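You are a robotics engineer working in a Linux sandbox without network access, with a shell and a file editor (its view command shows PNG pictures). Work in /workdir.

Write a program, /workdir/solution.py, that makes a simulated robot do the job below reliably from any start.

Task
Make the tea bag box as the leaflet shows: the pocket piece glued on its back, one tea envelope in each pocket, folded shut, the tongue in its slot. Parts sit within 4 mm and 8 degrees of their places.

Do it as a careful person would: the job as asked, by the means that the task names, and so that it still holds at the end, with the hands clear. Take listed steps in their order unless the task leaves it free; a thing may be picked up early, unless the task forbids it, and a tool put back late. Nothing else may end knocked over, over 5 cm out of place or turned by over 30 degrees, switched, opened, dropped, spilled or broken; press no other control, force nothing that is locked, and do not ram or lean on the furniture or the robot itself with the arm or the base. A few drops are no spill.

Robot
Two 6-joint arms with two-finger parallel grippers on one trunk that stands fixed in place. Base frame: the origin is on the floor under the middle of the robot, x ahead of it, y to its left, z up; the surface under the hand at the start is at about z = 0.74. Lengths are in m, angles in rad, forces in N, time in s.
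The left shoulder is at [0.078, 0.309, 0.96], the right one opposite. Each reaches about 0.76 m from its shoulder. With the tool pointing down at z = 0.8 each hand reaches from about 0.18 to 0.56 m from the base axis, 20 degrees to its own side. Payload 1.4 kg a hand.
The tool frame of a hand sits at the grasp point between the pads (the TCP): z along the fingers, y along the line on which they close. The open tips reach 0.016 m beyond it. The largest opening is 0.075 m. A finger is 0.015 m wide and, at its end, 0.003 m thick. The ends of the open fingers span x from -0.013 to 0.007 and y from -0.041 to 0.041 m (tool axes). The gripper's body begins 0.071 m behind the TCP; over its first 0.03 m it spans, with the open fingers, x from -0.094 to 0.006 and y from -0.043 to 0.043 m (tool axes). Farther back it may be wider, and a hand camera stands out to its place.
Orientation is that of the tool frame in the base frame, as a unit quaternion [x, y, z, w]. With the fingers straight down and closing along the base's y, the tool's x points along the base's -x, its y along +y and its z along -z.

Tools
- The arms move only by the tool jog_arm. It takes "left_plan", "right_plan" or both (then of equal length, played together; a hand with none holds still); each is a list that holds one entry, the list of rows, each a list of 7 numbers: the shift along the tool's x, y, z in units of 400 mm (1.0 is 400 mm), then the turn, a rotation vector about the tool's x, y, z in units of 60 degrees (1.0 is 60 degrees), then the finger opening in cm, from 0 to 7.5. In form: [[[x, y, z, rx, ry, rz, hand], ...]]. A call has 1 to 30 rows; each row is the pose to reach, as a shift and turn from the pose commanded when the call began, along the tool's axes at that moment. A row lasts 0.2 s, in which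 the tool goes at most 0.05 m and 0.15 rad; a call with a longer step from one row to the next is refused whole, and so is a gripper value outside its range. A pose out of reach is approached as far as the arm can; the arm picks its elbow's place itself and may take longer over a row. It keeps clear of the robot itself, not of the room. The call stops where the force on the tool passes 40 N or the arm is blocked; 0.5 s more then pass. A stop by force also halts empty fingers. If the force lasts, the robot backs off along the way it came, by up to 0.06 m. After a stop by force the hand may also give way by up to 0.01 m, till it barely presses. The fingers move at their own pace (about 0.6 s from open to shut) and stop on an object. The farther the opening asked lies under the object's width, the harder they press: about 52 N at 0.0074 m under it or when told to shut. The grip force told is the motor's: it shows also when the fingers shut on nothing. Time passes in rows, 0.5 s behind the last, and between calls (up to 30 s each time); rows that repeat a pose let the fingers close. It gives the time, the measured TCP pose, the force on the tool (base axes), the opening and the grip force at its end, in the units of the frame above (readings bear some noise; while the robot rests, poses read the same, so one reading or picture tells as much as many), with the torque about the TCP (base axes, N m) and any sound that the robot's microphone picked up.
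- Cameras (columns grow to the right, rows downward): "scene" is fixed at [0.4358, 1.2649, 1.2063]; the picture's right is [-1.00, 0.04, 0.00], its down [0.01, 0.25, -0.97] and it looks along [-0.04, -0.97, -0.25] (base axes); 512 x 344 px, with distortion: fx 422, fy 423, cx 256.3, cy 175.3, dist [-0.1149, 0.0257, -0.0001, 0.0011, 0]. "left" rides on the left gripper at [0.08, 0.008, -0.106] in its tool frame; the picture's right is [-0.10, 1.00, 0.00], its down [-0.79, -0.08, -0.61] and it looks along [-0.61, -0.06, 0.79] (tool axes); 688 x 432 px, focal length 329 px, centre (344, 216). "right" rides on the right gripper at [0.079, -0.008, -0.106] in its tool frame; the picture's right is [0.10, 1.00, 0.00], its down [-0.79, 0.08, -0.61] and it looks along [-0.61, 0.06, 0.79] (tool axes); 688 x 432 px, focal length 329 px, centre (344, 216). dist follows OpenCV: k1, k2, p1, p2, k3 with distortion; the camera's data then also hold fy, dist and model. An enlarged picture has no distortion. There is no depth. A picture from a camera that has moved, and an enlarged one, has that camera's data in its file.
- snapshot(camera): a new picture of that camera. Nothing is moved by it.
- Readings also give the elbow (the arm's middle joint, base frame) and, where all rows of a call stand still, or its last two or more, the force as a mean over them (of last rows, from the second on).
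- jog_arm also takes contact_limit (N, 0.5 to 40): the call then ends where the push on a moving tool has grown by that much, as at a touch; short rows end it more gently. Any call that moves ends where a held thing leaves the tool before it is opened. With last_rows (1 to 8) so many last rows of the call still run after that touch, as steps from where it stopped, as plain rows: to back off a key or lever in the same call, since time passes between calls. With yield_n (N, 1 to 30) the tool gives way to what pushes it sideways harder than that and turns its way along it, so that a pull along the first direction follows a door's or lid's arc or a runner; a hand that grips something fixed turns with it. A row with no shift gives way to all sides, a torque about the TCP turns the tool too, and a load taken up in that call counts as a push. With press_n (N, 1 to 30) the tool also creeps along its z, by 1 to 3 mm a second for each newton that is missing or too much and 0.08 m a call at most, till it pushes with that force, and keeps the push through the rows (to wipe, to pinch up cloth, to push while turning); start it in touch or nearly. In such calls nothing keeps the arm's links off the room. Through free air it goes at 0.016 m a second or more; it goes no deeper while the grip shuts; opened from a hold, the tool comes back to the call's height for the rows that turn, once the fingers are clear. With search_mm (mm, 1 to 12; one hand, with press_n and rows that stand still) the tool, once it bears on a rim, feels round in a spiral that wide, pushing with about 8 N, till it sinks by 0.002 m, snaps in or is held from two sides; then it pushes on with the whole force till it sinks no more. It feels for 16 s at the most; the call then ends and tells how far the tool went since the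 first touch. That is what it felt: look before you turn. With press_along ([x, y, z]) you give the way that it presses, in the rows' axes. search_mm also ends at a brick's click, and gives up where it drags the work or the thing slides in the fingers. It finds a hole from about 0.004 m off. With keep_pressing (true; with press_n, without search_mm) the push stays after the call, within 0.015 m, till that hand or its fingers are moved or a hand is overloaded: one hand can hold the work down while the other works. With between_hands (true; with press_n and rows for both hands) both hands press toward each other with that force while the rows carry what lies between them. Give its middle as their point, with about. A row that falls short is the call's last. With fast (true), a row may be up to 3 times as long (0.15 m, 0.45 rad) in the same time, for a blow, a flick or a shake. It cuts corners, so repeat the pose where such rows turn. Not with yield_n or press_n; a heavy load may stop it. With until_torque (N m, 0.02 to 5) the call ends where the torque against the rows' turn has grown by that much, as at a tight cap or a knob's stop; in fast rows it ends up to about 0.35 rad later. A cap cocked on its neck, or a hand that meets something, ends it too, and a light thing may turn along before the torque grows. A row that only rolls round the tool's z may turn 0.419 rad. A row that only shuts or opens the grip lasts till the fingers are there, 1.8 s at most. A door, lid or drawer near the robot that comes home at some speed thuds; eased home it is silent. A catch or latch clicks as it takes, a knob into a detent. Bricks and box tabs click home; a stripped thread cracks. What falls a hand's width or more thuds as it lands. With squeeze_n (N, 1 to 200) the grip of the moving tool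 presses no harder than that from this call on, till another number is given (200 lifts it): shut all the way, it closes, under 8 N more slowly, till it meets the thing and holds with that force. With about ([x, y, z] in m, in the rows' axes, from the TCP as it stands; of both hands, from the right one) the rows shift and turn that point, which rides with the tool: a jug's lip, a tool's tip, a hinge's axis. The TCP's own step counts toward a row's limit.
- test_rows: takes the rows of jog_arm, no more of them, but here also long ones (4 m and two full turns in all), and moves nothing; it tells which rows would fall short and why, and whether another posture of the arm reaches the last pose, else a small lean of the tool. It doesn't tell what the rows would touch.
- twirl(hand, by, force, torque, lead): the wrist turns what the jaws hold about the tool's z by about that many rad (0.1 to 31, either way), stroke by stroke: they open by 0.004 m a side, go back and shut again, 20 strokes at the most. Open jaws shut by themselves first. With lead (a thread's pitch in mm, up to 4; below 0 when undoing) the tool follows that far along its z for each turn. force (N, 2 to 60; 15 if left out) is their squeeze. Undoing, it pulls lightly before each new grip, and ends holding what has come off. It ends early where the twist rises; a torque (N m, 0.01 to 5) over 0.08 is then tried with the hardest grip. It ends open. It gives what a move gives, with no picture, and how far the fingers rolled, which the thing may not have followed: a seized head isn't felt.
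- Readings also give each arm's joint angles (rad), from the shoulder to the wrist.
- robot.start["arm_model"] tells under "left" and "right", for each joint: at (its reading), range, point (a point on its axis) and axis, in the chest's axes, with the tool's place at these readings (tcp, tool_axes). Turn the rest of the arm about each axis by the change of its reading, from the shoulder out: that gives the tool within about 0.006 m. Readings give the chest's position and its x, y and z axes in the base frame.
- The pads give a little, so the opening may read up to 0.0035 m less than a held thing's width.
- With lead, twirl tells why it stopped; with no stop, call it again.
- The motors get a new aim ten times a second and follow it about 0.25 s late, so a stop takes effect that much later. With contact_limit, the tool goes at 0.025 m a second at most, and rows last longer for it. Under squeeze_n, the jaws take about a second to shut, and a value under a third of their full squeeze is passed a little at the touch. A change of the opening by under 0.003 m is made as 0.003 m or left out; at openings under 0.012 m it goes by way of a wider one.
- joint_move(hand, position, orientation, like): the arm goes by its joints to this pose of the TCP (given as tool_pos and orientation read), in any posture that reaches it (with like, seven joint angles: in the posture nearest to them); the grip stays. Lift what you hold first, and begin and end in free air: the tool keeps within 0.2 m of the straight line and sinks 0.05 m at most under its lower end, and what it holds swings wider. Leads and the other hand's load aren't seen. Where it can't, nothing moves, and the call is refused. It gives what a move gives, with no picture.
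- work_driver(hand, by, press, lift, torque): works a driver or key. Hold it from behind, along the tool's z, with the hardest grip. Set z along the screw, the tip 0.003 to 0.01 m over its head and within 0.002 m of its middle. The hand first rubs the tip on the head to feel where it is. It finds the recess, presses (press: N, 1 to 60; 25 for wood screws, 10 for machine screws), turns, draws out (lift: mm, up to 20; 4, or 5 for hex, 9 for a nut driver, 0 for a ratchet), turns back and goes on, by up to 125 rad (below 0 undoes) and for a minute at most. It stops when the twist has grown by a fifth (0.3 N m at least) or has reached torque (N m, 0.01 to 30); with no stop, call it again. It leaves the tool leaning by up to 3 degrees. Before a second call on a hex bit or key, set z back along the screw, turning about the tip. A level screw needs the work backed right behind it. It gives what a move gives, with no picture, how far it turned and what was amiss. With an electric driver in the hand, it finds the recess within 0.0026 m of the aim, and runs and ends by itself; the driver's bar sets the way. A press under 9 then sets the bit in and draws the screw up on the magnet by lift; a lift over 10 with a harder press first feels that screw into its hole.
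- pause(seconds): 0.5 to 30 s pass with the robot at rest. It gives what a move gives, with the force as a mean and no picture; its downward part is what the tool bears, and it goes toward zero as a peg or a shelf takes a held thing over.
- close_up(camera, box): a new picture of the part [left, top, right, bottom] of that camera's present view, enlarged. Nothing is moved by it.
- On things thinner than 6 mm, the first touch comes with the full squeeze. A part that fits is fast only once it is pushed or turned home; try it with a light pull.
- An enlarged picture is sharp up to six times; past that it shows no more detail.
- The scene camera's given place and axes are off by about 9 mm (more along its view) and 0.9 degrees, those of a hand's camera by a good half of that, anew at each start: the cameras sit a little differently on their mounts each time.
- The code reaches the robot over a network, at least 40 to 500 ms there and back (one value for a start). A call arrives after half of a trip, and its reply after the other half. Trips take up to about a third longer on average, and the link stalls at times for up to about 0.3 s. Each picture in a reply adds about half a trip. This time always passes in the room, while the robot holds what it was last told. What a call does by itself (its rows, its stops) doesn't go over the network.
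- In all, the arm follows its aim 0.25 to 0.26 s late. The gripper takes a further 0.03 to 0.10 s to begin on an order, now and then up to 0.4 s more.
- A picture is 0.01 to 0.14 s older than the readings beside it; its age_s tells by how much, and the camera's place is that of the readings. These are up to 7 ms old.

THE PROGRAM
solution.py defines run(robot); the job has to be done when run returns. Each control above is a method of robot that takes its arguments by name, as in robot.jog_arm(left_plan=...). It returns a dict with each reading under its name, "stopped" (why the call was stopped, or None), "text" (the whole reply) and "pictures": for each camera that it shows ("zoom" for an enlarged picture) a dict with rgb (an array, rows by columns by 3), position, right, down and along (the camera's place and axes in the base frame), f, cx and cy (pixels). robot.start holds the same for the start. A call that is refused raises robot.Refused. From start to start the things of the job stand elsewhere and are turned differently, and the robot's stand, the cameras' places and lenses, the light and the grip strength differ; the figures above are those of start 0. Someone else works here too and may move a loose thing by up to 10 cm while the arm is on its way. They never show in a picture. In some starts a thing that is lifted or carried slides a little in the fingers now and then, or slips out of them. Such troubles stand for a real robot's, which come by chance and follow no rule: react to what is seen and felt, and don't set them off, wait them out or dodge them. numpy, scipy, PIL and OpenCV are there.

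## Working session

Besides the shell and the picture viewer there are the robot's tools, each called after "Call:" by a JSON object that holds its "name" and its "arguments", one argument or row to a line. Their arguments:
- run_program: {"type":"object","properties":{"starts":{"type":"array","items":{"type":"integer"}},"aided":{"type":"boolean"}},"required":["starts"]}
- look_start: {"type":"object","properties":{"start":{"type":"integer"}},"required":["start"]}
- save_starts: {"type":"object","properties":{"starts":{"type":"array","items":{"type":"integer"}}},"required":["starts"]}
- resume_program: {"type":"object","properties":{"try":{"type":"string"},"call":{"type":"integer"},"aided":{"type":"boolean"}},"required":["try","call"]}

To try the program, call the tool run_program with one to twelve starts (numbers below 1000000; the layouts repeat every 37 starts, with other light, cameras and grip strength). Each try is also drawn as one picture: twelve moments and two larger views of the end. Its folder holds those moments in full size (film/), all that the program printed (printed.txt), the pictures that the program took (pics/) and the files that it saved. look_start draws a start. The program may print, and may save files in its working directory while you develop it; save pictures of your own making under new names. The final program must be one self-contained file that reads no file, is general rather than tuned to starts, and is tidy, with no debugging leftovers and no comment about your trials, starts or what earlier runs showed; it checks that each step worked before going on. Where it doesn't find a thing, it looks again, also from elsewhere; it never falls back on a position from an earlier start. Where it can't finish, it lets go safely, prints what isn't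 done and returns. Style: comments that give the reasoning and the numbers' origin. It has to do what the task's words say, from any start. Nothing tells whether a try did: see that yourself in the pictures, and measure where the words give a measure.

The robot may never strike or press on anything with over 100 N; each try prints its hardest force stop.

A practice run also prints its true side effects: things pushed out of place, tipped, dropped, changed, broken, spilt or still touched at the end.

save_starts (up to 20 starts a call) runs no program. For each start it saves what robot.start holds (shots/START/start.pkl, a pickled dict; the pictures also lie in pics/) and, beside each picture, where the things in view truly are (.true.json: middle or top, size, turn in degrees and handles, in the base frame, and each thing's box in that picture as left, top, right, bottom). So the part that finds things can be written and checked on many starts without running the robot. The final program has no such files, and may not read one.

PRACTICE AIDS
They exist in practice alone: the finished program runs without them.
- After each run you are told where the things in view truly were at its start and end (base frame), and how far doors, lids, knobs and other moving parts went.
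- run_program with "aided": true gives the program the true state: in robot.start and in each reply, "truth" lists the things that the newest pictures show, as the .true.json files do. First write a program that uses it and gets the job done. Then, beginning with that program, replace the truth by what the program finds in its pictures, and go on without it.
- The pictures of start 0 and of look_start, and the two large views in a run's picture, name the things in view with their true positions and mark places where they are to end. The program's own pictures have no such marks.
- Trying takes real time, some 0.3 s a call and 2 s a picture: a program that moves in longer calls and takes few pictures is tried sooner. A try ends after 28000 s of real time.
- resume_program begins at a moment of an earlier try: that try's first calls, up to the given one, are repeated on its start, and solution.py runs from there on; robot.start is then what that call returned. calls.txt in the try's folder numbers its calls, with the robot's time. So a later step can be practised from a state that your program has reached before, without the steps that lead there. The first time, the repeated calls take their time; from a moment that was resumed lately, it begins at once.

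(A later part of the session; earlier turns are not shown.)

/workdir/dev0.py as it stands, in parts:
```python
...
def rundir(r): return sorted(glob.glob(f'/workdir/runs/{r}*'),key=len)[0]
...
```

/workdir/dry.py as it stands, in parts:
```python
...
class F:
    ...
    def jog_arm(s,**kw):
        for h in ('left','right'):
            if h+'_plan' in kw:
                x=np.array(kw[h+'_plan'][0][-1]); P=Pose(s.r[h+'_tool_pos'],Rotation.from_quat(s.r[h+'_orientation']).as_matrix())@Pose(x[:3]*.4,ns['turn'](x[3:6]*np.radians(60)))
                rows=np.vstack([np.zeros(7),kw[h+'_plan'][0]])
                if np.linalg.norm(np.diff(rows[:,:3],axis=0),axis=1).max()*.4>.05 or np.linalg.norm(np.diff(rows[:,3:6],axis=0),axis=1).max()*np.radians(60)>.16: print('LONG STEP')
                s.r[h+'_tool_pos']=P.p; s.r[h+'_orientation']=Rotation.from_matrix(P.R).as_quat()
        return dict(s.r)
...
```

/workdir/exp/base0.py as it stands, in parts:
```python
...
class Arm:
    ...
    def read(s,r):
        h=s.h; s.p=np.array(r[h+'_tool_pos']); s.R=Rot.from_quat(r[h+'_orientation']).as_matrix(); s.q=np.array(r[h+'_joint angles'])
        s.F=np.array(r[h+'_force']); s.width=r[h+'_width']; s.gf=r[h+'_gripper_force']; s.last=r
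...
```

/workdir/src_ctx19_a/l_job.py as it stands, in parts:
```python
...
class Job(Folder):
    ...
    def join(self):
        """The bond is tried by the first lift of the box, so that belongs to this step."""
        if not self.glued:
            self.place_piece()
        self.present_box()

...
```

```bash
cd /workdir && grep -h "shut on piece\|shut on box" runs/09*/out.txt runs/10*/out.txt | awk '{print $5, $6, $7}' | sort | uniq -c | awk '{print $2,$3,$4}' | tr '\n' ';' | cut -c1-2500; echo; grep -l "crack" runs/*/out.txt; cat src/d_arm.py | sed -n '/def fingers/,/^    def /p'
cat > t123.py <<'E'
exec(open('dev0.py').read())
lg=pickle.load(open(rundir('106_start79')+'/log.pkl','rb'))
print(lg.keys())
for k in lg:
    if k not in('views','model'): print(k,type(lg[k]),len(lg[k]) if hasattr(lg[k],'__len__') else '')
E
python3 t123.py
```

```text
box 0.0652 10.0;box 0.0667 7.1;box 0.0673 10.5;box 0.0673 7.6;box 0.0673 8.0;box 0.0674 10.3;box 0.0674 10.6;box 0.0674 10.8;box 0.0674 12.3;box 0.0674 7.5;box 0.0674 8.5;box 0.0674 8.9;box 0.0674 9.8;box 0.0675 10.2;box 0.0675 10.6;box 0.0675 10.7;box 0.0675 10.9;box 0.0675 11.3;box 0.0675 12.1;box 0.0675 8.1;box 0.0675 8.2;box 0.0675 8.3;box 0.0675 8.4;box 0.0675 8.7;box 0.0675 9.6;box 0.0676 10.0;box 0.0676 10.2;box 0.0676 10.4;box 0.0676 10.7;box 0.0676 10.8;box 0.0676 7.4;box 0.0676 7.7;box 0.0676 8.1;box 0.0676 8.5;box 0.0676 8.6;box 0.0676 8.8;box 0.0676 9.0;box 0.0676 9.1;box 0.0676 9.5;box 0.0676 9.7;box 0.0676 9.9;box 0.0677 10.0;box 0.0677 10.1;box 0.0677 10.2;box 0.0677 10.7;box 0.0677 10.9;box 0.0677 11.0;box 0.0677 11.1;box 0.0677 7.7;box 0.0677 8.1;box 0.0677 8.2;box 0.0677 8.3;box 0.0677 8.5;box 0.0677 8.7;box 0.0677 8.9;box 0.0677 9.2;box 0.0677 9.3;box 0.0677 9.5;box 0.0677 9.6;box 0.0677 9.7;box 0.0677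 9.8;box 0.0677 9.9;box 0.0678 10.2;box 0.0678 10.8;box 0.0678 6.8;box 0.0678 7.7;box 0.0678 8.5;box 0.0678 8.8;box 0.0678 9.3;box 0.0678 9.7;box 0.0679 7.7;box 0.0679 7.8;box 0.0679 8.2;box 0.0679 8.7;box 0.0679 9.0;box 0.0679 9.1;box 0.071 11.7;box 0.0744 6.3;piece 0.0658 0.1;piece 0.0661 2.9;piece 0.0672 10.6;piece 0.0673 9.6;piece 0.0674 12.4;piece 0.0674 9.3;piece 0.0674 9.9;piece 0.0675 10.1;piece 0.0675 8.0;piece 0.0675 8.1;piece 0.0675 8.2;piece 0.0675 8.3;piece 0.0675 8.5;piece 0.0675 8.7;piece 0.0675 8.8;piece 0.0675 9.7;piece 0.0676 10.2;piece 0.0676 6.9;piece 0.0676 7.0;piece 0.0676 7.8;piece 0.0676 8.0;piece 0.0676 8.1;piece 0.0676 8.2;piece 0.0676 8.3;piece 0.0676 8.4;piece 0.0676 8.5;piece 0.0676 8.6;piece 0.0676 8.7;piece 0.0676 8.8;piece 0.0676 8.9;piece 0.0676 9.0;piece 0.0676 9.1;piece 0.0676 9.2;piece 0.0676 9.3;piece 0.0676 9.7;piece 0.0676 9.9;piece 0.0677 10.0;piece 0.0677 10.2;piece 0.0677 7.9;piece 0.0677 8.0;piece 0.0677 8.1;piece 0.0677 8.3;piece 0.0677 8.4;piece 0.0677 8.6;piece 0.0677 8.7;piece 0.0677 8.8;piece 0.0677 9.1;piece 0.0677 9.2;piece 0.0677 9.3;piece 0.0677 9.6;piece 0.0677 9.7;piece 0.0677 9.8;piece 0.0677 9.9;piece 0.0678 6.2;piece 0.0678 6.9;piece 0.0678 7.5;piece 0.0678 8.2;piece 0.0678 8.5;piece 0.0678 8.7;piece 0.0678 8.9;piece 0.0678 9.1;piece 0.0678 9.2;piece 0.0678 9.9;piece 0.0679 7.7;piece 0.0679 8.0;piece 0.0679 8.1;piece 0.0679 8.5;piece 0.0679 8.7;piece 0.0679 9.0;piece 0.0679 9.1;

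runs/058_start0/out.txt
runs/079_start6/out.txt
runs/106_start79/out.txt
    def fingers(self, cm, **options):
        """Set the opening and wait until the fingers have stopped."""
        self.opening = cm
        for _ in range(8):
            before = self.width
            self.play([self.command] * 2, **options)
            if abs(self.width - before) < 0.0003 if self.squeeze > 1.5 else abs(self.width - cm / 100) < 0.0012:
                break

    def rest(self):
dict_keys(['model', 'log', 'views'])
log <class 'list'> 601
```

```bash
cd /workdir && cat > t123.py <<'E'
exec(open('dev0.py').read())
lg=pickle.load(open(rundir('106_start79')+'/log.pkl','rb'))
for i,e in enumerate(lg['log'][296:308],296):
    print(i,str(e)[:900]); print()
E
python3 t123.py | cut -c1-700; grep -n -B4 -A2 crack runs/058_start0/out.txt runs/079_start6/out.txt | cut -c1-260; grep -H "shut on piece 0.0661\|shut on box 0.0652\|shut on box 0.0667\|shut on box 0.07" runs/09*/out.txt runs/10*/out.txt
```

```text
296 (297, 'jog_arm', {'left_plan': [[[-0.0003558716163719333, 0.003520761434945216, 0.015144568762817945, -0.0029864356106260423, -0.004492940559948122, 0.002151942035851678, 7.5], [0.0004641399223516071, 0.005020779621317389, 0.030712942245468, -0.0034048873466685707, -0.004581828722798608, 0.0021506298980626774, 7.5]]]}, {'stopped': None, 'time': 381.8, 'left_tool_pos': [0.3106, 0.1818, 0.8086], 'left_orientation': [0.808, 0.579, -0.098, 0.044], 'left_force': [-0.7, -0.4, 1.2], 'left_torque': [0.04, 0.02, 0.0], 'left_width': 0.0745, 'left_gripper_force': 0.1, 'left_joint angles': [0.466, 0.274, 0.0, 2.224, 0.658, 1.356, -1.433], 'left_elbow': [0.142, 0.2592, 1.2138], 'right_tool_pos': [0.2

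297 (298, 'jog_arm', {'left_plan': [[[-0.00025967339369770137, 0.0019560800126303124, 0.0167614863974766, 0.000576939297470752, 0.000854380223721299, -0.001315296253530646, 7.5], [0.000641568788096944, 0.003367156196638424, 0.03235618705872273, 0.0001578645744998039, 0.0007670234837328526, -0.0013163632418769758, 7.5]]]}, {'stopped': None, 'time': 382.8, 'left_tool_pos': [0.3107, 0.1776, 0.7957], 'left_orientation': [0.809, 0.578, -0.098, 0.043], 'left_force': [0.1, -0.6, 2.0], 'left_torque': [-0.04, 0.02, -0.04], 'left_width': 0.0745, 'left_gripper_force': 0.0, 'left_joint angles': [0.48, 0.314, 0.0, 2.236, 0.604, 1.356, -1.422], 'left_elbow': [0.15, 0.253, 1.2112], 'right_tool_pos': [0.259

298 (299, 'jog_arm', {'left_plan': [[[0.0018567778204649568, -0.0008387881223901467, 1.995699659196326e-05, -0.000558921866484136, 0.0004120683367972471, -0.004070691215035664, 7.5]]]}, {'stopped': None, 'time': 383.6, 'left_tool_pos': [0.3106, 0.1784, 0.7954], 'left_orientation': [0.808, 0.579, -0.098, 0.043], 'left_force': [0.1, 0.1, 0.3], 'left_torque': [0.02, 0.03, -0.01], 'left_width': 0.0745, 'left_gripper_force': 0.1, 'left_joint angles': [0.478, 0.314, 0.0, 2.236, 0.604, 1.356, -1.422], 'left_elbow': [0.15, 0.253, 1.2112], 'right_tool_pos': [0.2595, -0.3994, 0.9844], 'right_orientation': [-0.028, 0.995, -0.032, 0.09], 'right_force': [0.5, -0.4, 0.7], 'right_torque': [-0.02, -0.01, -0

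299 (300, 'pause', {'seconds': 0.5}, {'stopped': None, 'time': 384.6, 'left_tool_pos': [0.3106, 0.1784, 0.7953], 'left_orientation': [0.808, 0.579, -0.098, 0.043], 'left_force': [-0.5, -0.1, 1.0], 'left_mean force': [-0.23, 0.02, 1.23], 'left_torque': [-0.01, 0.01, 0.01], 'left_width': 0.0745, 'left_gripper_force': 0.1, 'left_joint angles': [0.478, 0.314, 0.0, 2.236, 0.604, 1.356, -1.422], 'left_elbow': [0.15, 0.253, 1.2112], 'right_tool_pos': [0.2595, -0.3994, 0.9844], 'right_orientation': [-0.028, 0.995, -0.032, 0.09], 'right_force': [0.0, -0.5, 0.4], 'right_mean force': [-0.06, 0.27, -0.11], 'right_torque': [0.01, 0.01, 0.02], 'right_width': 0.075, 'right_gripper_force': 0.0, 'right_joint

300 (301, 'snapshot', {'camera': 'left'}, {'stopped': None, 'taken': '', 'truth': [{'name': 'tea bag box', 'centre': [0.425, 0.023, 0.741], 'size': [0.08, 0.092, 0.002], 'yaw': -64.0, 'tilt': 0, 'foot_top_z': [0.74, 0.741]}, {'name': 'pleated pocket piece', 'centre': [0.305, 0.16, 0.758], 'size': [0.078, 0.089, 0.036], 'yaw': 161.0, 'tilt': 0, 'foot_top_z': [0.74, 0.775]}, {'name': 'tea envelope', 'centre': [0.514, -0.204, 0.782], 'size': [0.056, 0.068, 0.005], 'yaw': -80.0, 'tilt': 90, 'foot_top_z': [0.748, 0.816]}, {'name': 'tea envelope', 'centre': [0.337, -0.236, 0.782], 'size': [0.056, 0.068, 0.005], 'yaw': -80.0, 'tilt': 90, 'foot_top_z': [0.748, 0.816]}, {'name': 'tea envelope', 'cent

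301 (302, 'jog_arm', {'left_plan': [[[0.0001611427981669175, 0.0002208137454422221, 0.010843720908867982, -0.0001598181017731411, 0.0003690744062869849, -0.0009167833891956517, 7.5], [0.00015712486669143544, 0.0005425733714786718, 0.021989583255673517, -0.00010731212717723896, 0.0004307914854979538, -0.000613827477346094, 7.5]]]}, {'stopped': None, 'time': 385.8, 'left_tool_pos': [0.3102, 0.1776, 0.787], 'left_orientation': [0.809, 0.578, -0.098, 0.043], 'left_force': [0.0, 0.5, 1.2], 'left_torque': [0.0, 0.04, -0.03], 'left_width': 0.0745, 'left_gripper_force': 0.1, 'left_joint angles': [0.482, 0.337, 0.0, 2.248, 0.567, 1.356, -1.421], 'left_elbow': [0.155, 0.25, 1.209], 'right_tool_pos': [

302 (303, 'jog_arm', {'left_plan': [[[-0.0009540589155822635, 0.0002462998105218911, 0.011614363008667916, -0.0002487412915648574, 0.00037664244644380467, -0.0019385049875545652, 7.5], [-0.0009634207383006632, 0.0005558701924227027, 0.02276127472006062, -0.00019682490475736949, 0.0004369772164993507, -0.0016356269627687842, 7.5]]]}, {'stopped': None, 'time': 386.8, 'left_tool_pos': [0.3091, 0.1747, 0.7782], 'left_orientation': [0.808, 0.58, -0.097, 0.043], 'left_force': [-0.2, -0.8, 0.7], 'left_torque': [0.02, -0.01, -0.01], 'left_width': 0.0745, 'left_gripper_force': 0.1, 'left_joint angles': [0.49, 0.365, 0.0, 2.257, 0.529, 1.356, -1.407], 'left_elbow': [0.161, 0.246, 1.207], 'right_tool_p

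303 (304, 'jog_arm', {'left_plan': [[[0.0005210151512450786, 0.00024750773655088376, 0.011189332723342271, 0.0005752278049081419, -0.000298763845903471, 0.0004179623445874486, 7.5], [0.0005079179099186024, 0.000551164839537599, 0.022337610863013557, 0.0006284156169952137, -0.0002356503598155241, 0.0007207654537652223, 7.5]]]}, {'stopped': None, 'time': 387.8, 'left_tool_pos': [0.3092, 0.1735, 0.7687], 'left_orientation': [0.808, 0.58, -0.097, 0.043], 'left_force': [-0.6, 0.9, 0.7], 'left_torque': [0.05, 0.01, -0.03], 'left_width': 0.0745, 'left_gripper_force': 0.1, 'left_joint angles': [0.496, 0.394, 0.0, 2.265, 0.489, 1.356, -1.401], 'left_elbow': [0.1671, 0.242, 1.204], 'right_tool_pos': [

304 (305, 'jog_arm', {'left_plan': [[[-0.0006215796327139339, -0.0005210831649293812, 0.01045925899750777, 0.0006249745000058359, -0.0002291933627613476, 0.0007204794199819988, 7.5], [-0.0006323174109249333, -0.00020172587133583664, 0.021601585037470117, 0.0006793437912841247, -0.00016407420516170764, 0.0010232111326788974, 7.5]]]}, {'stopped': None, 'time': 388.8, 'left_tool_pos': [0.3076, 0.1723, 0.7613], 'left_orientation': [0.808, 0.58, -0.097, 0.043], 'left_force': [0.9, -0.2, 0.8], 'left_torque': [0.02, 0.0, 0.0], 'left_width': 0.0745, 'left_gripper_force': 0.1, 'left_joint angles': [0.501, 0.417, 0.0, 2.274, 0.457, 1.356, -1.395], 'left_elbow': [0.1709, 0.2389, 1.201], 'right_tool_pos

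305 (306, 'jog_arm', {'left_plan': [[[0.0, 0.0, 0.0, 0.0, 0.0, 0.0, 6.574999999999999], [0.0, 0.0, 0.0, 0.0, 0.0, 0.0, 6.574999999999999]]], 'squeeze_n': 8}, {'stopped': 'stopped in row 2 (left hand): the held thing left the tool; the commanded pose is now the measured one', 'time': 390.5, 'left_tool_pos': [0.3078, 0.1716, 0.7605], 'left_orientation': [0.807, 0.581, -0.097, 0.044], 'left_force': [1.2, 0.4, -0.4], 'left_mean force': [-0.26, 0.51, 1.16], 'left_torque': [0.03, 0.01, -0.06], 'left_width': 0.0658, 'left_gripper_force': 0.1, 'left_joint angles': [0.503, 0.421, 0.0, 2.274, 0.452, 1.356, -1.391], 'left_elbow': [0.1719, 0.2379, 1.201], 'right_tool_pos': [0.2596, -0.3994, 0.9844], 'ri

306 (307, 'pause', {'seconds': 0.5}, {'stopped': None, 'time': 391.6, 'left_tool_pos': [0.3078, 0.1717, 0.7605], 'left_orientation': [0.807, 0.581, -0.097, 0.044], 'left_force': [0.2, 0.7, 0.5], 'left_mean force': [0.31, -0.04, 0.13], 'left_torque': [-0.01, -0.01, 0.0], 'left_width': 0.0658, 'left_gripper_force': 0.2, 'left_joint angles': [0.503, 0.421, 0.0, 2.274, 0.452, 1.356, -1.391], 'left_elbow': [0.1719, 0.2379, 1.201], 'right_tool_pos': [0.2595, -0.3994, 0.9844], 'right_orientation': [-0.028, 0.995, -0.032, 0.09], 'right_force': [0.5, -0.4, 0.2], 'right_mean force': [0.17, -0.11, 0.11], 'right_torque': [-0.04, 0.0, 0.02], 'right_width': 0.075, 'right_gripper_force': 0.0, 'right_joint 

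307 (308, 'jog_arm', {'left_plan': [[[0.0, 0.0, 0.0, 0.0, 0.0, 0.0, 7.5], [0.0, 0.0, 0.0, 0.0, 0.0, 0.0, 7.5]]]}, {'stopped': None, 'time': 392.7, 'left_tool_pos': [0.3078, 0.1717, 0.7605], 'left_orientation': [0.807, 0.581, -0.097, 0.044], 'left_force': [-0.2, 0.9, 0.7], 'left_mean force': [0.37, -0.31, 0.19], 'left_torque': [-0.01, -0.01, 0.02], 'left_width': 0.075, 'left_gripper_force': 0.0, 'left_joint angles': [0.503, 0.421, 0.0, 2.274, 0.452, 1.356, -1.391], 'left_elbow': [0.1719, 0.2379, 1.201], 'right_tool_pos': [0.2595, -0.3994, 0.9844], 'right_orientation': [-0.028, 0.995, -0.032, 0.09], 'right_force': [0.0, -0.7, 0.8], 'right_mean force': [0.21, -0.24, 0.0], 'right_torque': [-0.01

runs/058_start0/out.txt-59-#410 t534   unmoved 0 0.7039
runs/058_start0/out.txt-60-#410 t534   sight box 1.0 ([433.9  34.4 740.6] mm, [ -0.   -0.1 -26.6] deg) [-0.95 -1.2 0.42]
runs/058_start0/out.txt-61-#410 t534   hover 0.02 1.1484 [0.81 0.81 0.15]
runs/058_start0/out.txt-62-#416 t541   blank 1.0 [-0. 1.35 0.07]
runs/058_start0/out.txt:63:#421 t550    !! ['heard: crack']
runs/058_start0/out.txt-64-#427 t554   blank 0.907 [ 0. -0.12 -0.25]
runs/058_start0/out.txt-65-#433 t559   blank 0.9892 [-0. -0.13 0. ]
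--
runs/079_start6/out.txt-167-#529 t632   box [('left', 3), ('left', 7)] ([317.9  52.1 741.5] mm, [ 0.  0. 69.] deg)
runs/079_start6/out.txt-168-#530 t636   ease take the box 1.0878
runs/079_start6/out.txt-169-#534 t642   sight box 0.9803 ([507.5  28.  740.1] mm, [   0.1    0.  -136.8] deg) [-0.84 1.12 2.2 ]
runs/079_start6/out.txt-170-#543 t649   sight box 0.961 ([506.5  26.3 740.4] mm, [  -0.1    0.1 -137.1] deg) [-1.03 -1.74 0.27]
runs/079_start6/out.txt:171:#549 t656    !! ['heard: crack', 'stopped in row 1 (left hand): the held thing left the tool; the commanded pose is now the measured one']
runs/079_start6/out.txt-172-#549 t656   shut on box 0.0653 0.6 [-4.2 2.9 -0.1]
runs/079_start6/out.txt-173-#549 t656 TROUBLE put the green envelope in the fingers have missed the box box=[510.  35. 741.]/-47.0/0 piece=[510.  35. 759.]/-47.0/0 envelope=[ 565. -205.  782.]/-85.0/90 envelope=[ 385. -220.  782.]/-85.0/90 envelope=[ 475. -212
runs/095_start5/out.txt:#285 t401   shut on piece 0.0661 2.9 [ 0.2 -0.6 0.4]
runs/095_start5/out.txt:#386 t629   shut on box 0.0652 10.0 [-0.6 0.6 0.5]
runs/102_start42/out.txt:#749 t897   shut on box 0.0667 7.1 [ 1.1 -1.1 -0.4]
runs/102_start55/out.txt:#844 t1229   shut on box 0.0744 6.3 [-0.4 -2.5 4.2]
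runs/102_start55/out.txt:#884 t1301   shut on box 0.071 11.7 [0.7 0.3 0.2]
```

```bash
cd /workdir && cat src/d_arm.py
```

```text
# ------------------------------------------------------------------------------------------------
# The arms. The readings come from the motors, so the true pose is modelled: an offset in each joint,
# a shift and tilt of the arm's foot, a shift and turn of the camera on its mount, a shift of the hand.
# Bench.calibrate finds these numbers; all poses outside this class are true poses.
# ------------------------------------------------------------------------------------------------
class Trouble(Exception):
    """A step has not worked, or cannot be done as things stand."""


ERROR_SPREAD = np.r_[0.01, [0.04] * 5, [0.008] * 3, [0.015] * 2, [0.005] * 3, [0.008] * 3, 0.0015, 0.0015, 0.004]
# The joints give under the hand's weight, by so many rad for each metre of its lever (measured).
GIVE = np.array([0, 0.017, 0.014, 0.08, 0.09, 0])
FRICTION = 2.5      # N; in free air the upward force reads up to so much, from the joints' friction
# Balls (x, y, z, radius in mm, tool frame) that cover the hand's body, its motor and its camera.
HAND_BALLS = np.array([(x, y, -82, 27) for x in (-70, -44, -16) for y in (-26, 26)]
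                      + [(-44, 0, z, 36) for z in (-115, -145, -175)]
                      + [(80, 0, -106, 25), (50, 0, -116, 14), (20, 0, -124, 14)]) * MM

FINGER_BALLS = np.array([(x, 0.8 * r, z, r) for x, z, r in (
    (-3, 11, 4), (-3, -5, 8), (-22, -8, 8), (-5, -30, 12), (-42, -30, 12), (-5, -50, 14), (-75, -52, 14))]) * MM


class Arm:
    clicks = 0          # how many have been heard
    refused = False     # whether the robot cut the last move short to keep clear of itself

    def __init__(self, robot, hand):
        self.robot, self.hand, self.chain = robot, hand, Chain(robot.start, hand)
        self.error = np.zeros(len(ERROR_SPREAD))
        self.note(robot.start)
        picture = robot.start["pictures"][hand]
        axes = Rotation.from_matrix(np.transpose([picture["right"], picture["down"], picture["along"]])).as_matrix()
        self.given_mount = self.chain.forward(self.q).inv() @ Pose(picture["position"], axes)
        self.command = self.q           # the joint angles of the pose last commanded
        self.trim = np.zeros(6)         # what has to be commanded on top to arrive, in the joints
        self.goal = self.pose
        self.opening = 7.5 if self.width > 0.07 else 100 * self.width       # as commanded, cm
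        self.load = np.zeros((0, 3))    # points of the held thing, in the tool's frame

    def note(self, reply):
        read = Pose(reply[self.hand + "_tool_pos"], Rotation.from_quat(reply[self.hand + "_orientation"]).as_matrix())
        self.q = self.chain.inverse(read)[0]
        self.width, self.squeeze = reply[self.hand + "_width"], reply[self.hand + "_gripper_force"]
        self.force, self.time = np.array(reply[self.hand + "_force"]), reply["time"]

    def offsets(self, q, error):
        """True minus read joint angles."""
        tool, points, axes = self.chain.forward(q, True)
        lever = tool @ vec(-35, 0, -95) - points
        return error[:6] + GIVE * (lever[:, 0] * axes[:, 1] - lever[:, 1] * axes[:, 0])

    def foot(self, error):
        R = turn(np.r_[error[9:11], 0])
        return Pose(self.chain.base - R @ self.chain.base + error[6:9], R)

    def tool(self, q, error=None):
        error = self.error if error is None else error
        return self.foot(error) @ self.chain.forward(q + self.offsets(q, error)) @ Pose(error[17:])

    def mount(self, error=None):
        return self.given_mount.nudged((self.error if error is None else error)[11:17])

    def camera(self, q, error=None):
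        return self.tool(q, error) @ self.mount(error)

    @property
    def pose(self):
        return self.tool(self.q)

    @property
    def gripping(self):
        return self.squeeze > 1.5 and self.width > 0.002

    def joints_for(self, pose):
        """The readings at which the tool truly has this pose."""
        q, room = self.chain.inverse(self.foot(self.error).inv() @ pose @ Pose(-self.error[17:]))
        if room < -0.1 or self.room(pose) < -0.01:
            raise Trouble(f"the {self.hand} hand cannot reach {pose}")
        return q - self.offsets(q, self.error)

    def room(self, pose):
        """How far (rad) the pose is from the end of the arm's range, whichever way it is read. The robot also keeps the
        camera 94 mm from the arm's first axis, or less above the shoulder (measured): 5 mm of that count as 0.1 rad."""
        q, room = self.chain.inverse(self.foot(self.error).inv() @ pose @ Pose(-self.error[17:]))
        spare = np.linalg.norm((pose @ self.given_mount.p - self.chain.base)[:2]) - 0.094
        if spare < 0.05 and room > -0.1:
            camera = self.chain.forward(q - self.offsets(q, self.error)) @ self.given_mount.p
            spare = np.linalg.norm((camera - self.chain.base)[:2]) - 0.094 + 0.4 * max(0, camera[2] - self.chain.shoulder[1])
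        q = q - self.error[:6]
        return min(room, np.min(q - self.chain.limits[:, 0]), np.min(self.chain.limits[:, 1] - q), 20 * spare)

    def balls(self, q, opening=None):
        """Balls (x, y, z, radius) at these joint angles: those of the hand's body and the forearm,
        and those of the fingers and their load."""
        tool, points, _ = self.chain.forward(q + self.error[:6], True)
        tool, points = self.foot(self.error) @ tool @ Pose(self.error[17:]), self.foot(self.error) @ points
        half = (self.width if opening is None else opening) / 2
        fingers = np.r_[FINGER_BALLS + (0, half, 0, 0), (FINGER_BALLS + (0, half, 0, 0)) * (1, -1, 1, 1),
                        np.c_[self.load, np.zeros(len(self.load))]]
        links = [(*points[4], 0.042), (*points[3], 0.045)] + [
            (*(points[3] + (points[2] - points[3]) * s), 0.036) for s in (0.25, 0.5, 0.75, 1)]
        return np.r_[np.c_[tool @ HAND_BALLS[:, :3], HAND_BALLS[:, 3]], links], np.c_[tool @ fingers[:, :3], fingers[:, 3]]

    def bulk(self):
        return np.concatenate(self.balls(self.q))

    def play(self, path, **options):
        """Command these joint angles, one a row. False if the call was stopped or fell short."""
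        for first in range(0, len(path), 30):
            origin, part = self.chain.forward(self.command).inv(), path[first:first + 30]
            steps = [origin @ self.chain.forward(q) for q in part]
            rows = [[*map(float, step.p / 0.4), *map(float, rotvec(step.R) / np.radians(60)), float(self.opening)]
                    for step in steps]
            reply = self.robot.jog_arm(**{self.hand + "_plan": [rows]}, **options)
            self.note(reply)
            self.clicks += "heard: click" in reply["text"]
            self.refused = "out of reach" in reply["text"]
            if reply["stopped"] or self.refused:
                self.command, self.goal = self.q, self.pose
                return False
            self.command = part[-1]
        return True

    def through(self, joints, step=0.03, **options):
        """Pass through these joint readings, in rows of at most step and 0.12 rad (the limit is 0.15)."""
        path, low, high = [self.command], self.chain.limits[:, 0] + 0.005, self.chain.limits[:, 1] - 0.005
        for q in joints:
            a, b = path[-1], np.clip(q + self.trim, low, high)
            poses = [self.chain.forward(a + (b - a) * s) for s in np.linspace(0, 1, 6)]
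            moves = np.array([n.minus(p) for p, n in zip(poses, poses[1:])]) * 5
            rows = int(max(np.linalg.norm(moves[:, :3], axis=1).max() / step,
                           np.linalg.norm(moves[:, 3:], axis=1).max() / 0.12)) + 1
            path += [a + (b - a) * (i + 1) / rows for i in range(rows)]
        self.goal = self.tool(joints[-1])
        return self.play(path[1:], **options)

    def go(self, *poses, step=0.02, **options):
        """Straight lines from the last goal through these poses. False if the call was stopped."""
        joints, at = [], self.goal
        for pose in poses:
            d = pose.minus(at)
            count = int(max(np.linalg.norm(d[:3]) / step, np.linalg.norm(d[3:]) / 0.1) * 1.05) + 1
            joints += [self.joints_for(at.nudged(d * (i + 1) / count)) for i in range(count)]
            at = pose
        done = self.through(joints, step * 1.5, **options)
        if done:
            self.goal = poses[-1]
        return done

    def settle(self, within=0.0005, tries=5):
        """The joints' friction leaves the tool off its goal: add what is missing to the command."""
        goal = self.goal
        for _ in range(tries):
            miss = goal.minus(self.pose)
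            if np.linalg.norm(miss[:3]) < within and np.linalg.norm(miss[3:]) < within * 20:
                break
            self.trim = np.clip(self.trim + 0.8 * (self.joints_for(goal) - self.q), -0.025, 0.025)
            if not self.go(goal):
                break

    def alight(self, pose):
        """Come down to a pose from 10 mm above it, with every joint on the move. The friction then leaves the
        tool off by much the same each time, so that a few repeats bring it to within some tenths of a mm."""
        q = self.joints_for(pose)
        above = self.joints_for(pose.shifted(Z * 0.01)) - q
        above = np.where(above > -0.003, np.maximum(above, 0.015), np.minimum(above, -0.015))
        self.play([q + self.trim + above * s for s in (0.5, 1, 1, 0.75, 0.5, 0.25, 0, 0)])
        self.rest()
        self.goal, self.trim = pose, np.clip(self.trim + 0.4 * (q - self.q), -0.025, 0.025)

    def creep(self, *poses, step=0.006):
        """Along straight lines in short calls, each of which makes up for the lag of the one before."""
        for pose in poses:
            start, d = self.goal, pose.minus(self.goal)
            count = int(max(np.linalg.norm(d[:3]) / step, np.linalg.norm(d[3:]) / (10 * step))) + 1
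            for i in range(count):
                self.trim = np.clip(self.trim + 0.5 * (self.joints_for(self.goal) - self.q), -0.03, 0.03)
                if not self.go(start.nudged(d * (i + 1) / count), step=step / 2):
                    raise Trouble(f"the {self.hand} hand was stopped")

    def press(self, force, reach):
        """Step down until the tool pushes with this force; False if nothing is met within reach.
        The push lasts until the next move."""
        start = self.pose.p[2]
        while self.force[2] < force + FRICTION and start - self.pose.p[2] < reach and start - self.goal.p[2] < reach + 0.02:
            self.go(self.goal.shifted(Z * -0.0015))
        self.goal = Pose((*self.goal.p[:2], self.pose.p[2]), self.goal.R)
        return self.force[2] >= force + FRICTION

    def fingers(self, cm, **options):
        """Set the opening and wait until the fingers have stopped."""
        self.opening = cm
        for _ in range(8):
            before = self.width
            self.play([self.command] * 2, **options)
            if abs(self.width - before) < 0.0003 if self.squeeze > 1.5 else abs(self.width - cm / 100) < 0.0012:
                break

    def rest(self):
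        """The arm creeps on for a second or so after a move: wait until it stands."""
        for _ in range(6):
            before = self.q
            self.note(self.robot.pause(seconds=0.5))
            if np.abs(self.q - before).max() < 0.002:
                break

    def look(self):
        """A picture; it is older than its readings, so the arm has to be at rest."""
        self.rest()
        return View(self, self.robot.snapshot(camera=self.hand)["pictures"][self.hand])
```

```bash
cd /workdir && cat > solution.py <<'E'
def run(robot):
    def f(cm,n=2,**o):
        r=robot.jog_arm(left_plan=[[[0,0,0,0,0,0,cm]]*n],**o)
        print(cm,o,r['time'],r['left_width'],r['left_gripper_force'],'CRACK' if 'crack' in r['text'] else '',r['stopped'])
        return 'crack' in r['text']
    print(robot.start['left_width'])
    f(6.575,squeeze_n=4); f(6.575)
    for n in (5,6,7,8,9,10,11,12,13,14,15,16,18,20,22,24,27,30):
        if f(6.575 if n<13 else 6.0,squeeze_n=n): break
E
```

```text
(no output)
```

Call:
{"name": "resume_program", "arguments": {
  "try": "106_start79",
  "call": 305
}}

```text
start 79: the program ran to its end; ended at 407 s after 17 calls; force stops 0; side effects: cozy pockets broken; cozy pockets is still touched; picture: runs/107_start79/film.png
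truly, at the start (base frame, m): tea bag box middle [0.425, 0.023, 0.741], turned -64.0 degrees; pleated pocket piece middle [0.398, 0.274, 0.792], turned -96.0 degrees; tea envelope middle [0.514, -0.204, 0.782], turned -80.0 degrees; tea envelope middle [0.337, -0.236, 0.782], turned -80.0 degrees; tea envelope middle [0.426, -0.22, 0.782], turned -80.0 degrees; sachet board middle [0.426, -0.22, 0.753], turned -80.0 degrees; tea bag box front middle [0.31, -0.033, 0.741], turned to 0.0 degrees (shut 90.0, open 0.0); craft glue middle [0.54, 0.259, 0.814], turned -96.0 degrees; glue board middle [0.456, 0.268, 0.765], turned -96.0 degrees; tea bag box bottom middle [0.367, -0.006, 0.741], turned to 0.0 degrees (shut 90.0, open 0.0); tea towel middle [0.626, 0.567, 0.761], its own corners [[0.507, 0.638, 0.747], [0.507, 0.482, 0.759], [0.743, 0.496, 0.747], [0.743, 0.637, 0.747]], 32% lying open; linen tray middle [0.625, 0.565, 0.76], turned -90.0 degrees; tea bag box top middle [0.485, 0.052, 0.741], turned to 0.0 degrees (shut 90.0, open 0.0); tea bag box flap middle [0.516, 0.067, 0.741], turned to 0.0 degrees (shut 90.0, open 0.0); leaflet middle [0.702, -0.046, 0.873], turned -91.0 degrees; tea bag box tongue middle [0.533, 0.076, 0.741], turned to 0.0 degrees (shut 90.0, open 0.0)
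truly, at the end (base frame, m): tea bag box middle [0.425, 0.023, 0.741], turned -64.0 degrees; pleated pocket piece middle [0.304, 0.16, 0.758], turned 161.0 degrees; tea envelope middle [0.514, -0.204, 0.782], turned -80.0 degrees; tea envelope middle [0.337, -0.236, 0.782], turned -80.0 degrees; tea envelope middle [0.426, -0.22, 0.782], turned -80.0 degrees; tea bag box bottom middle [0.367, -0.006, 0.741], turned to 0.0 degrees (shut 90.0, open 0.0); glue board middle [0.456, 0.268, 0.765], turned -96.0 degrees; tea bag box front middle [0.31, -0.033, 0.741], turned to 0.0 degrees (shut 90.0, open 0.0); tea bag box top middle [0.485, 0.052, 0.741], turned to 0.0 degrees (shut 90.0, open 0.0); tea bag box flap middle [0.516, 0.067, 0.741], turned to 0.0 degrees (shut 90.0, open 0.0); tea bag box tongue middle [0.533, 0.076, 0.741], turned to 0.0 degrees (shut 90.0, open 0.0); craft glue middle [0.54, 0.259, 0.814], turned -96.0 degrees; sachet board middle [0.426, -0.22, 0.753], turned -80.0 degrees; leaflet middle [0.702, -0.046, 0.873], turned -91.0 degrees
truly, parts that move: tea bag box front turns from 90 (shut) to 0 (open) degrees: 0 at the start, 0 to 0 on the way, 0 at the end; tea bag box bottom turns from 90 (shut) to 0 (open) degrees: 0 at the start, 0 to 0 on the way, 0 at the end; tea bag box top turns from 90 (shut) to 0 (open) degrees: 0 at the start, 0 to 0 on the way, 0 at the end; tea bag box flap turns from 90 (shut) to 0 (open) degrees: 0 at the start, 0 to 0 on the way, 0 at the end; tea bag box tongue turns from 90 (shut) to 0 (open) degrees: 0 at the start, 0 to 0 on the way, 0 at the end
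0.0745
6.575 {'squeeze_n': 4} 390.2 0.0683 4.2  None
6.575 {} 391.1 0.0683 3.7  None
6.575 {'squeeze_n': 5} 392.1 0.0683 4.1  None
6.575 {'squeeze_n': 6} 393.1 0.0683 4.0  None
6.575 {'squeeze_n': 7} 394.3 0.0661 2.9  stopped in row 2 (left hand): the held thing left the tool; the commanded pose is now the measured one
6.575 {'squeeze_n': 8} 395.3 0.0664 3.0  None
6.575 {'squeeze_n': 9} 396.2 0.0664 3.4  None
6.575 {'squeeze_n': 10} 397.2 0.0664 3.1  None
6.575 {'squeeze_n': 11} 398.2 0.0664 3.3  None
6.575 {'squeeze_n': 12} 399.2 0.0664 3.3  None
6.0 {'squeeze_n': 13} 400.2 0.0652 11.3  None
6.0 {'squeeze_n': 14} 401.2 0.0652 11.6  None
6.0 {'squeeze_n': 15} 402.1 0.0652 11.4  None
6.0 {'squeeze_n': 16} 403.1 0.0652 10.6  None
6.0 {'squeeze_n': 18} 404.6 0.0641 14.3  None
6.0 {'squeeze_n': 20} 405.6 0.0633 16.1  None
6.0 {'squeeze_n': 22} 406.6 0.0624 16.6 CRACK None
```

```bash
cd /workdir && cat > solution.py <<'E'
import numpy as np
def run(robot):
    rng=np.random.default_rng(0); y=0
    def f(cm,n=2,dy=0,**o):
        r=robot.jog_arm(left_plan=[[[0,dy/400,0,0,0,0,cm]]*n],**o)
        return r
    for n in (4,5,6,7,7.9,8):
        out=[]
        for k in range(12):
            cm=6.76-(n+5)/70.3
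            r=f(cm,squeeze_n=n); t=r['text']; r2=f(cm); t+=r2['text']
            out.append(f"{r['left_width']*1000:.1f}/{r['left_gripper_force']:.1f}>{r2['left_width']*1000:.1f}/{r2['left_gripper_force']:.1f}"+(' CRACK' if 'crack' in t else '')+(' LEFT' if 'left the' in t else ''))
            if 'crack' in t or r2['left_width']<0.0668: print(n,out); return
            f(7.5); ny=rng.uniform(-2.5,2.5); f(7.5,dy=ny-y); y=ny
        print(n,' '.join(out))
E
```

```text
(no output)
```

Call:
{"name": "resume_program", "arguments": {
  "try": "106_start79",
  "call": 305
}}

```text
start 79: the program ran to its end; ended at 396 s after 6 calls; force stops 0; side effects: cozy pockets broken; picture: runs/108_start79/film.png
truly, at the start (base frame, m): tea bag box middle [0.425, 0.023, 0.741], turned -64.0 degrees; pleated pocket piece middle [0.398, 0.274, 0.792], turned -96.0 degrees; tea envelope middle [0.514, -0.204, 0.782], turned -80.0 degrees; tea envelope middle [0.337, -0.236, 0.782], turned -80.0 degrees; tea envelope middle [0.426, -0.22, 0.782], turned -80.0 degrees; sachet board middle [0.426, -0.22, 0.753], turned -80.0 degrees; tea bag box front middle [0.31, -0.033, 0.741], turned to 0.0 degrees (shut 90.0, open 0.0); craft glue middle [0.54, 0.259, 0.814], turned -96.0 degrees; glue board middle [0.456, 0.268, 0.765], turned -96.0 degrees; tea bag box bottom middle [0.367, -0.006, 0.741], turned to 0.0 degrees (shut 90.0, open 0.0); tea towel middle [0.626, 0.567, 0.761], its own corners [[0.507, 0.638, 0.747], [0.507, 0.482, 0.759], [0.743, 0.496, 0.747], [0.743, 0.637, 0.747]], 32% lying open; linen tray middle [0.625, 0.565, 0.76], turned -90.0 degrees; tea bag box top middle [0.485, 0.052, 0.741], turned to 0.0 degrees (shut 90.0, open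 0.0); tea bag box flap middle [0.516, 0.067, 0.741], turned to 0.0 degrees (shut 90.0, open 0.0); leaflet middle [0.702, -0.046, 0.873], turned -91.0 degrees; tea bag box tongue middle [0.533, 0.076, 0.741], turned to 0.0 degrees (shut 90.0, open 0.0)
truly, at the end (base frame, m): tea bag box middle [0.425, 0.023, 0.741], turned -64.0 degrees; pleated pocket piece middle [0.305, 0.16, 0.758], turned 161.0 degrees; tea envelope middle [0.514, -0.204, 0.782], turned -80.0 degrees; tea envelope middle [0.337, -0.236, 0.782], turned -80.0 degrees; tea envelope middle [0.426, -0.22, 0.782], turned -80.0 degrees; tea bag box bottom middle [0.367, -0.006, 0.741], turned to 0.0 degrees (shut 90.0, open 0.0); glue board middle [0.456, 0.268, 0.765], turned -96.0 degrees; tea bag box front middle [0.31, -0.033, 0.741], turned to 0.0 degrees (shut 90.0, open 0.0); tea bag box top middle [0.485, 0.052, 0.741], turned to 0.0 degrees (shut 90.0, open 0.0); tea bag box flap middle [0.516, 0.067, 0.741], turned to 0.0 degrees (shut 90.0, open 0.0); tea bag box tongue middle [0.533, 0.076, 0.741], turned to 0.0 degrees (shut 90.0, open 0.0); craft glue middle [0.54, 0.259, 0.814], turned -96.0 degrees; sachet board middle [0.426, -0.22, 0.753], turned -80.0 degrees; leaflet middle [0.702, -0.046, 0.873], turned -91.0 degrees
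truly, parts that move: tea bag box front turns from 90 (shut) to 0 (open) degrees: 0 at the start, 0 to 0 on the way, 0 at the end; tea bag box bottom turns from 90 (shut) to 0 (open) degrees: 0 at the start, 0 to 0 on the way, 0 at the end; tea bag box top turns from 90 (shut) to 0 (open) degrees: 0 at the start, 0 to 0 on the way, 0 at the end; tea bag box flap turns from 90 (shut) to 0 (open) degrees: 0 at the start, 0 to 0 on the way, 0 at the end; tea bag box tongue turns from 90 (shut) to 0 (open) degrees: 0 at the start, 0 to 0 on the way, 0 at the end
4 ['68.3/4.2>68.3/3.7', '65.8/48.9>66.1/0.1 CRACK LEFT']
```

```bash
cd /workdir && cat > solution.py <<'E'
import numpy as np
def run(robot):
    rng=np.random.default_rng(0); y=0
    def f(cm,n=2,dy=0,**o):
        r=robot.jog_arm(left_plan=[[[0,dy/400,0,0,0,0,cm]]*n],**o)
        return r
    f(7.5,squeeze_n=200)
    for cm in (6.86,6.82,6.79,6.76,6.74,6.72,6.70,6.68,6.66):
        out=[]
        for k in range(8):
            r=f(cm); t=r['text']; r2=f(cm); t+=r2['text']
            out.append(f"{r['left_width']*1000:.1f}/{r['left_gripper_force']:.1f}>{r2['left_width']*1000:.1f}/{r2['left_gripper_force']:.1f}"+(' CRACK' if 'crack' in t else '')+(' LEFT' if 'left the' in t else ''))
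            if 'crack' in t or r2['left_width']<0.0668: print(cm,out); return
            f(7.5); ny=rng.uniform(-2.5,2.5); f(7.5,dy=ny-y); y=ny
        print(cm,' '.join(out))
E
```

```text
(no output)
```

Call:
{"name": "resume_program", "arguments": {
  "try": "106_start79",
  "call": 305
}}

```text
start 79: the program ran to its end; ended at 503 s after 99 calls; force stops 0; side effects: cozy pockets broken; picture: runs/109_start79/film.png
truly, at the start (base frame, m): tea bag box middle [0.425, 0.023, 0.741], turned -64.0 degrees; pleated pocket piece middle [0.398, 0.274, 0.792], turned -96.0 degrees; tea envelope middle [0.514, -0.204, 0.782], turned -80.0 degrees; tea envelope middle [0.337, -0.236, 0.782], turned -80.0 degrees; tea envelope middle [0.426, -0.22, 0.782], turned -80.0 degrees; sachet board middle [0.426, -0.22, 0.753], turned -80.0 degrees; tea bag box front middle [0.31, -0.033, 0.741], turned to 0.0 degrees (shut 90.0, open 0.0); craft glue middle [0.54, 0.259, 0.814], turned -96.0 degrees; glue board middle [0.456, 0.268, 0.765], turned -96.0 degrees; tea bag box bottom middle [0.367, -0.006, 0.741], turned to 0.0 degrees (shut 90.0, open 0.0); tea towel middle [0.626, 0.567, 0.761], its own corners [[0.507, 0.638, 0.747], [0.507, 0.482, 0.759], [0.743, 0.496, 0.747], [0.743, 0.637, 0.747]], 32% lying open; linen tray middle [0.625, 0.565, 0.76], turned -90.0 degrees; tea bag box top middle [0.485, 0.052, 0.741], turned to 0.0 degrees (shut 90.0, open 0.0); tea bag box flap middle [0.516, 0.067, 0.741], turned to 0.0 degrees (shut 90.0, open 0.0); leaflet middle [0.702, -0.046, 0.873], turned -91.0 degrees; tea bag box tongue middle [0.533, 0.076, 0.741], turned to 0.0 degrees (shut 90.0, open 0.0)
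truly, at the end (base frame, m): tea bag box middle [0.425, 0.023, 0.741], turned -64.0 degrees; pleated pocket piece middle [0.304, 0.16, 0.758], turned 162.0 degrees; tea envelope middle [0.514, -0.204, 0.782], turned -80.0 degrees; tea envelope middle [0.337, -0.236, 0.782], turned -80.0 degrees; tea envelope middle [0.426, -0.22, 0.782], turned -80.0 degrees; tea bag box bottom middle [0.367, -0.006, 0.741], turned to 0.0 degrees (shut 90.0, open 0.0); glue board middle [0.456, 0.268, 0.765], turned -96.0 degrees; tea bag box front middle [0.31, -0.033, 0.741], turned to 0.0 degrees (shut 90.0, open 0.0); tea bag box top middle [0.485, 0.052, 0.741], turned to 0.0 degrees (shut 90.0, open 0.0); tea bag box flap middle [0.516, 0.067, 0.741], turned to 0.0 degrees (shut 90.0, open 0.0); tea bag box tongue middle [0.533, 0.076, 0.741], turned to 0.0 degrees (shut 90.0, open 0.0); craft glue middle [0.54, 0.259, 0.814], turned -96.0 degrees; sachet board middle [0.426, -0.22, 0.753], turned -80.0 degrees; leaflet middle [0.702, -0.046, 0.873], turned -91.0 degrees
truly, parts that move: tea bag box front turns from 90 (shut) to 0 (open) degrees: 0 at the start, 0 to 0 on the way, 0 at the end; tea bag box bottom turns from 90 (shut) to 0 (open) degrees: 0 at the start, 0 to 0 on the way, 0 at the end; tea bag box top turns from 90 (shut) to 0 (open) degrees: 0 at the start, 0 to 0 on the way, 0 at the end; tea bag box flap turns from 90 (shut) to 0 (open) degrees: 0 at the start, 0 to 0 on the way, 0 at the end; tea bag box tongue turns from 90 (shut) to 0 (open) degrees: 0 at the start, 0 to 0 on the way, 0 at the end
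6.86 68.9/1.1>68.6/1.3 68.9/1.2>68.9/0.4 68.9/0.6>68.9/0.8 69.2/0.1>69.2/0.2 69.2/0.8>69.2/0.6 68.9/0.7>68.9/0.6 68.9/0.7>68.9/0.0 69.2/1.1>69.2/0.2
6.82 68.6/3.1>68.6/2.9 68.3/2.0>68.3/2.5 68.3/3.0>68.3/2.1 68.6/2.8>68.6/3.0 68.6/2.6>68.6/2.4 68.6/2.7>68.6/2.6 68.6/2.6>68.6/2.5 68.3/2.4>68.3/2.6
6.79 67.5/10.5>67.5/9.9 LEFT 67.5/10.4>67.5/10.5 67.5/11.0>67.5/9.7 LEFT 67.5/10.1>67.5/10.2 LEFT 67.5/9.9>67.5/9.7 LEFT 67.5/10.0>67.5/10.2 LEFT 67.5/10.1>67.5/9.7 LEFT 67.5/10.0>67.5/10.2 LEFT
6.76 ['67.5/0.1>67.5/0.1 CRACK LEFT']
```

```bash
cd /workdir && cat > solution.py <<'E'
import numpy as np
def run(robot):
    def f(cm,n=2,dz=0,**o):
        return robot.jog_arm(left_plan=[[[0,0,dz/400,0,0,0,cm]]*n],**o)
    def s(r): return f"{r['left_width']*1000:.1f}/{r['left_gripper_force']:.1f}"+('C' if 'crack' in r['text'] else '')+('L' if 'left the' in r['text'] else '')
    f(7.5,dz=-40,squeeze_n=200)
    out=[]
    for mm in (73,72,71,70,69,68.5,68.2,67.9,67.6,67.3,67,66.5,66,65):
        t=f(7.5)['time']; r=f(mm/10); out.append(f"{mm}:{s(r)}({r['time']-t:.1f})")
    print('air',' '.join(out))
    f(7.5); f(7.5,dz=40); f(7.5)
    for mm in (68.2,68.1,68.05,68.0,67.95,67.9,67.85,67.8):
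        out=[]
        for k in range(3):
            t=f(7.5)['time']; r=f(mm/10,1); out.append(s(r)+f"({r['time']-t:.1f})"+'>'+s(robot.pause(seconds=.5))+'>'+s(robot.pause(seconds=.5)))
        print(mm,' '.join(out))
        if 'C' in ''.join(out): break
E
```

```text
(no output)
```

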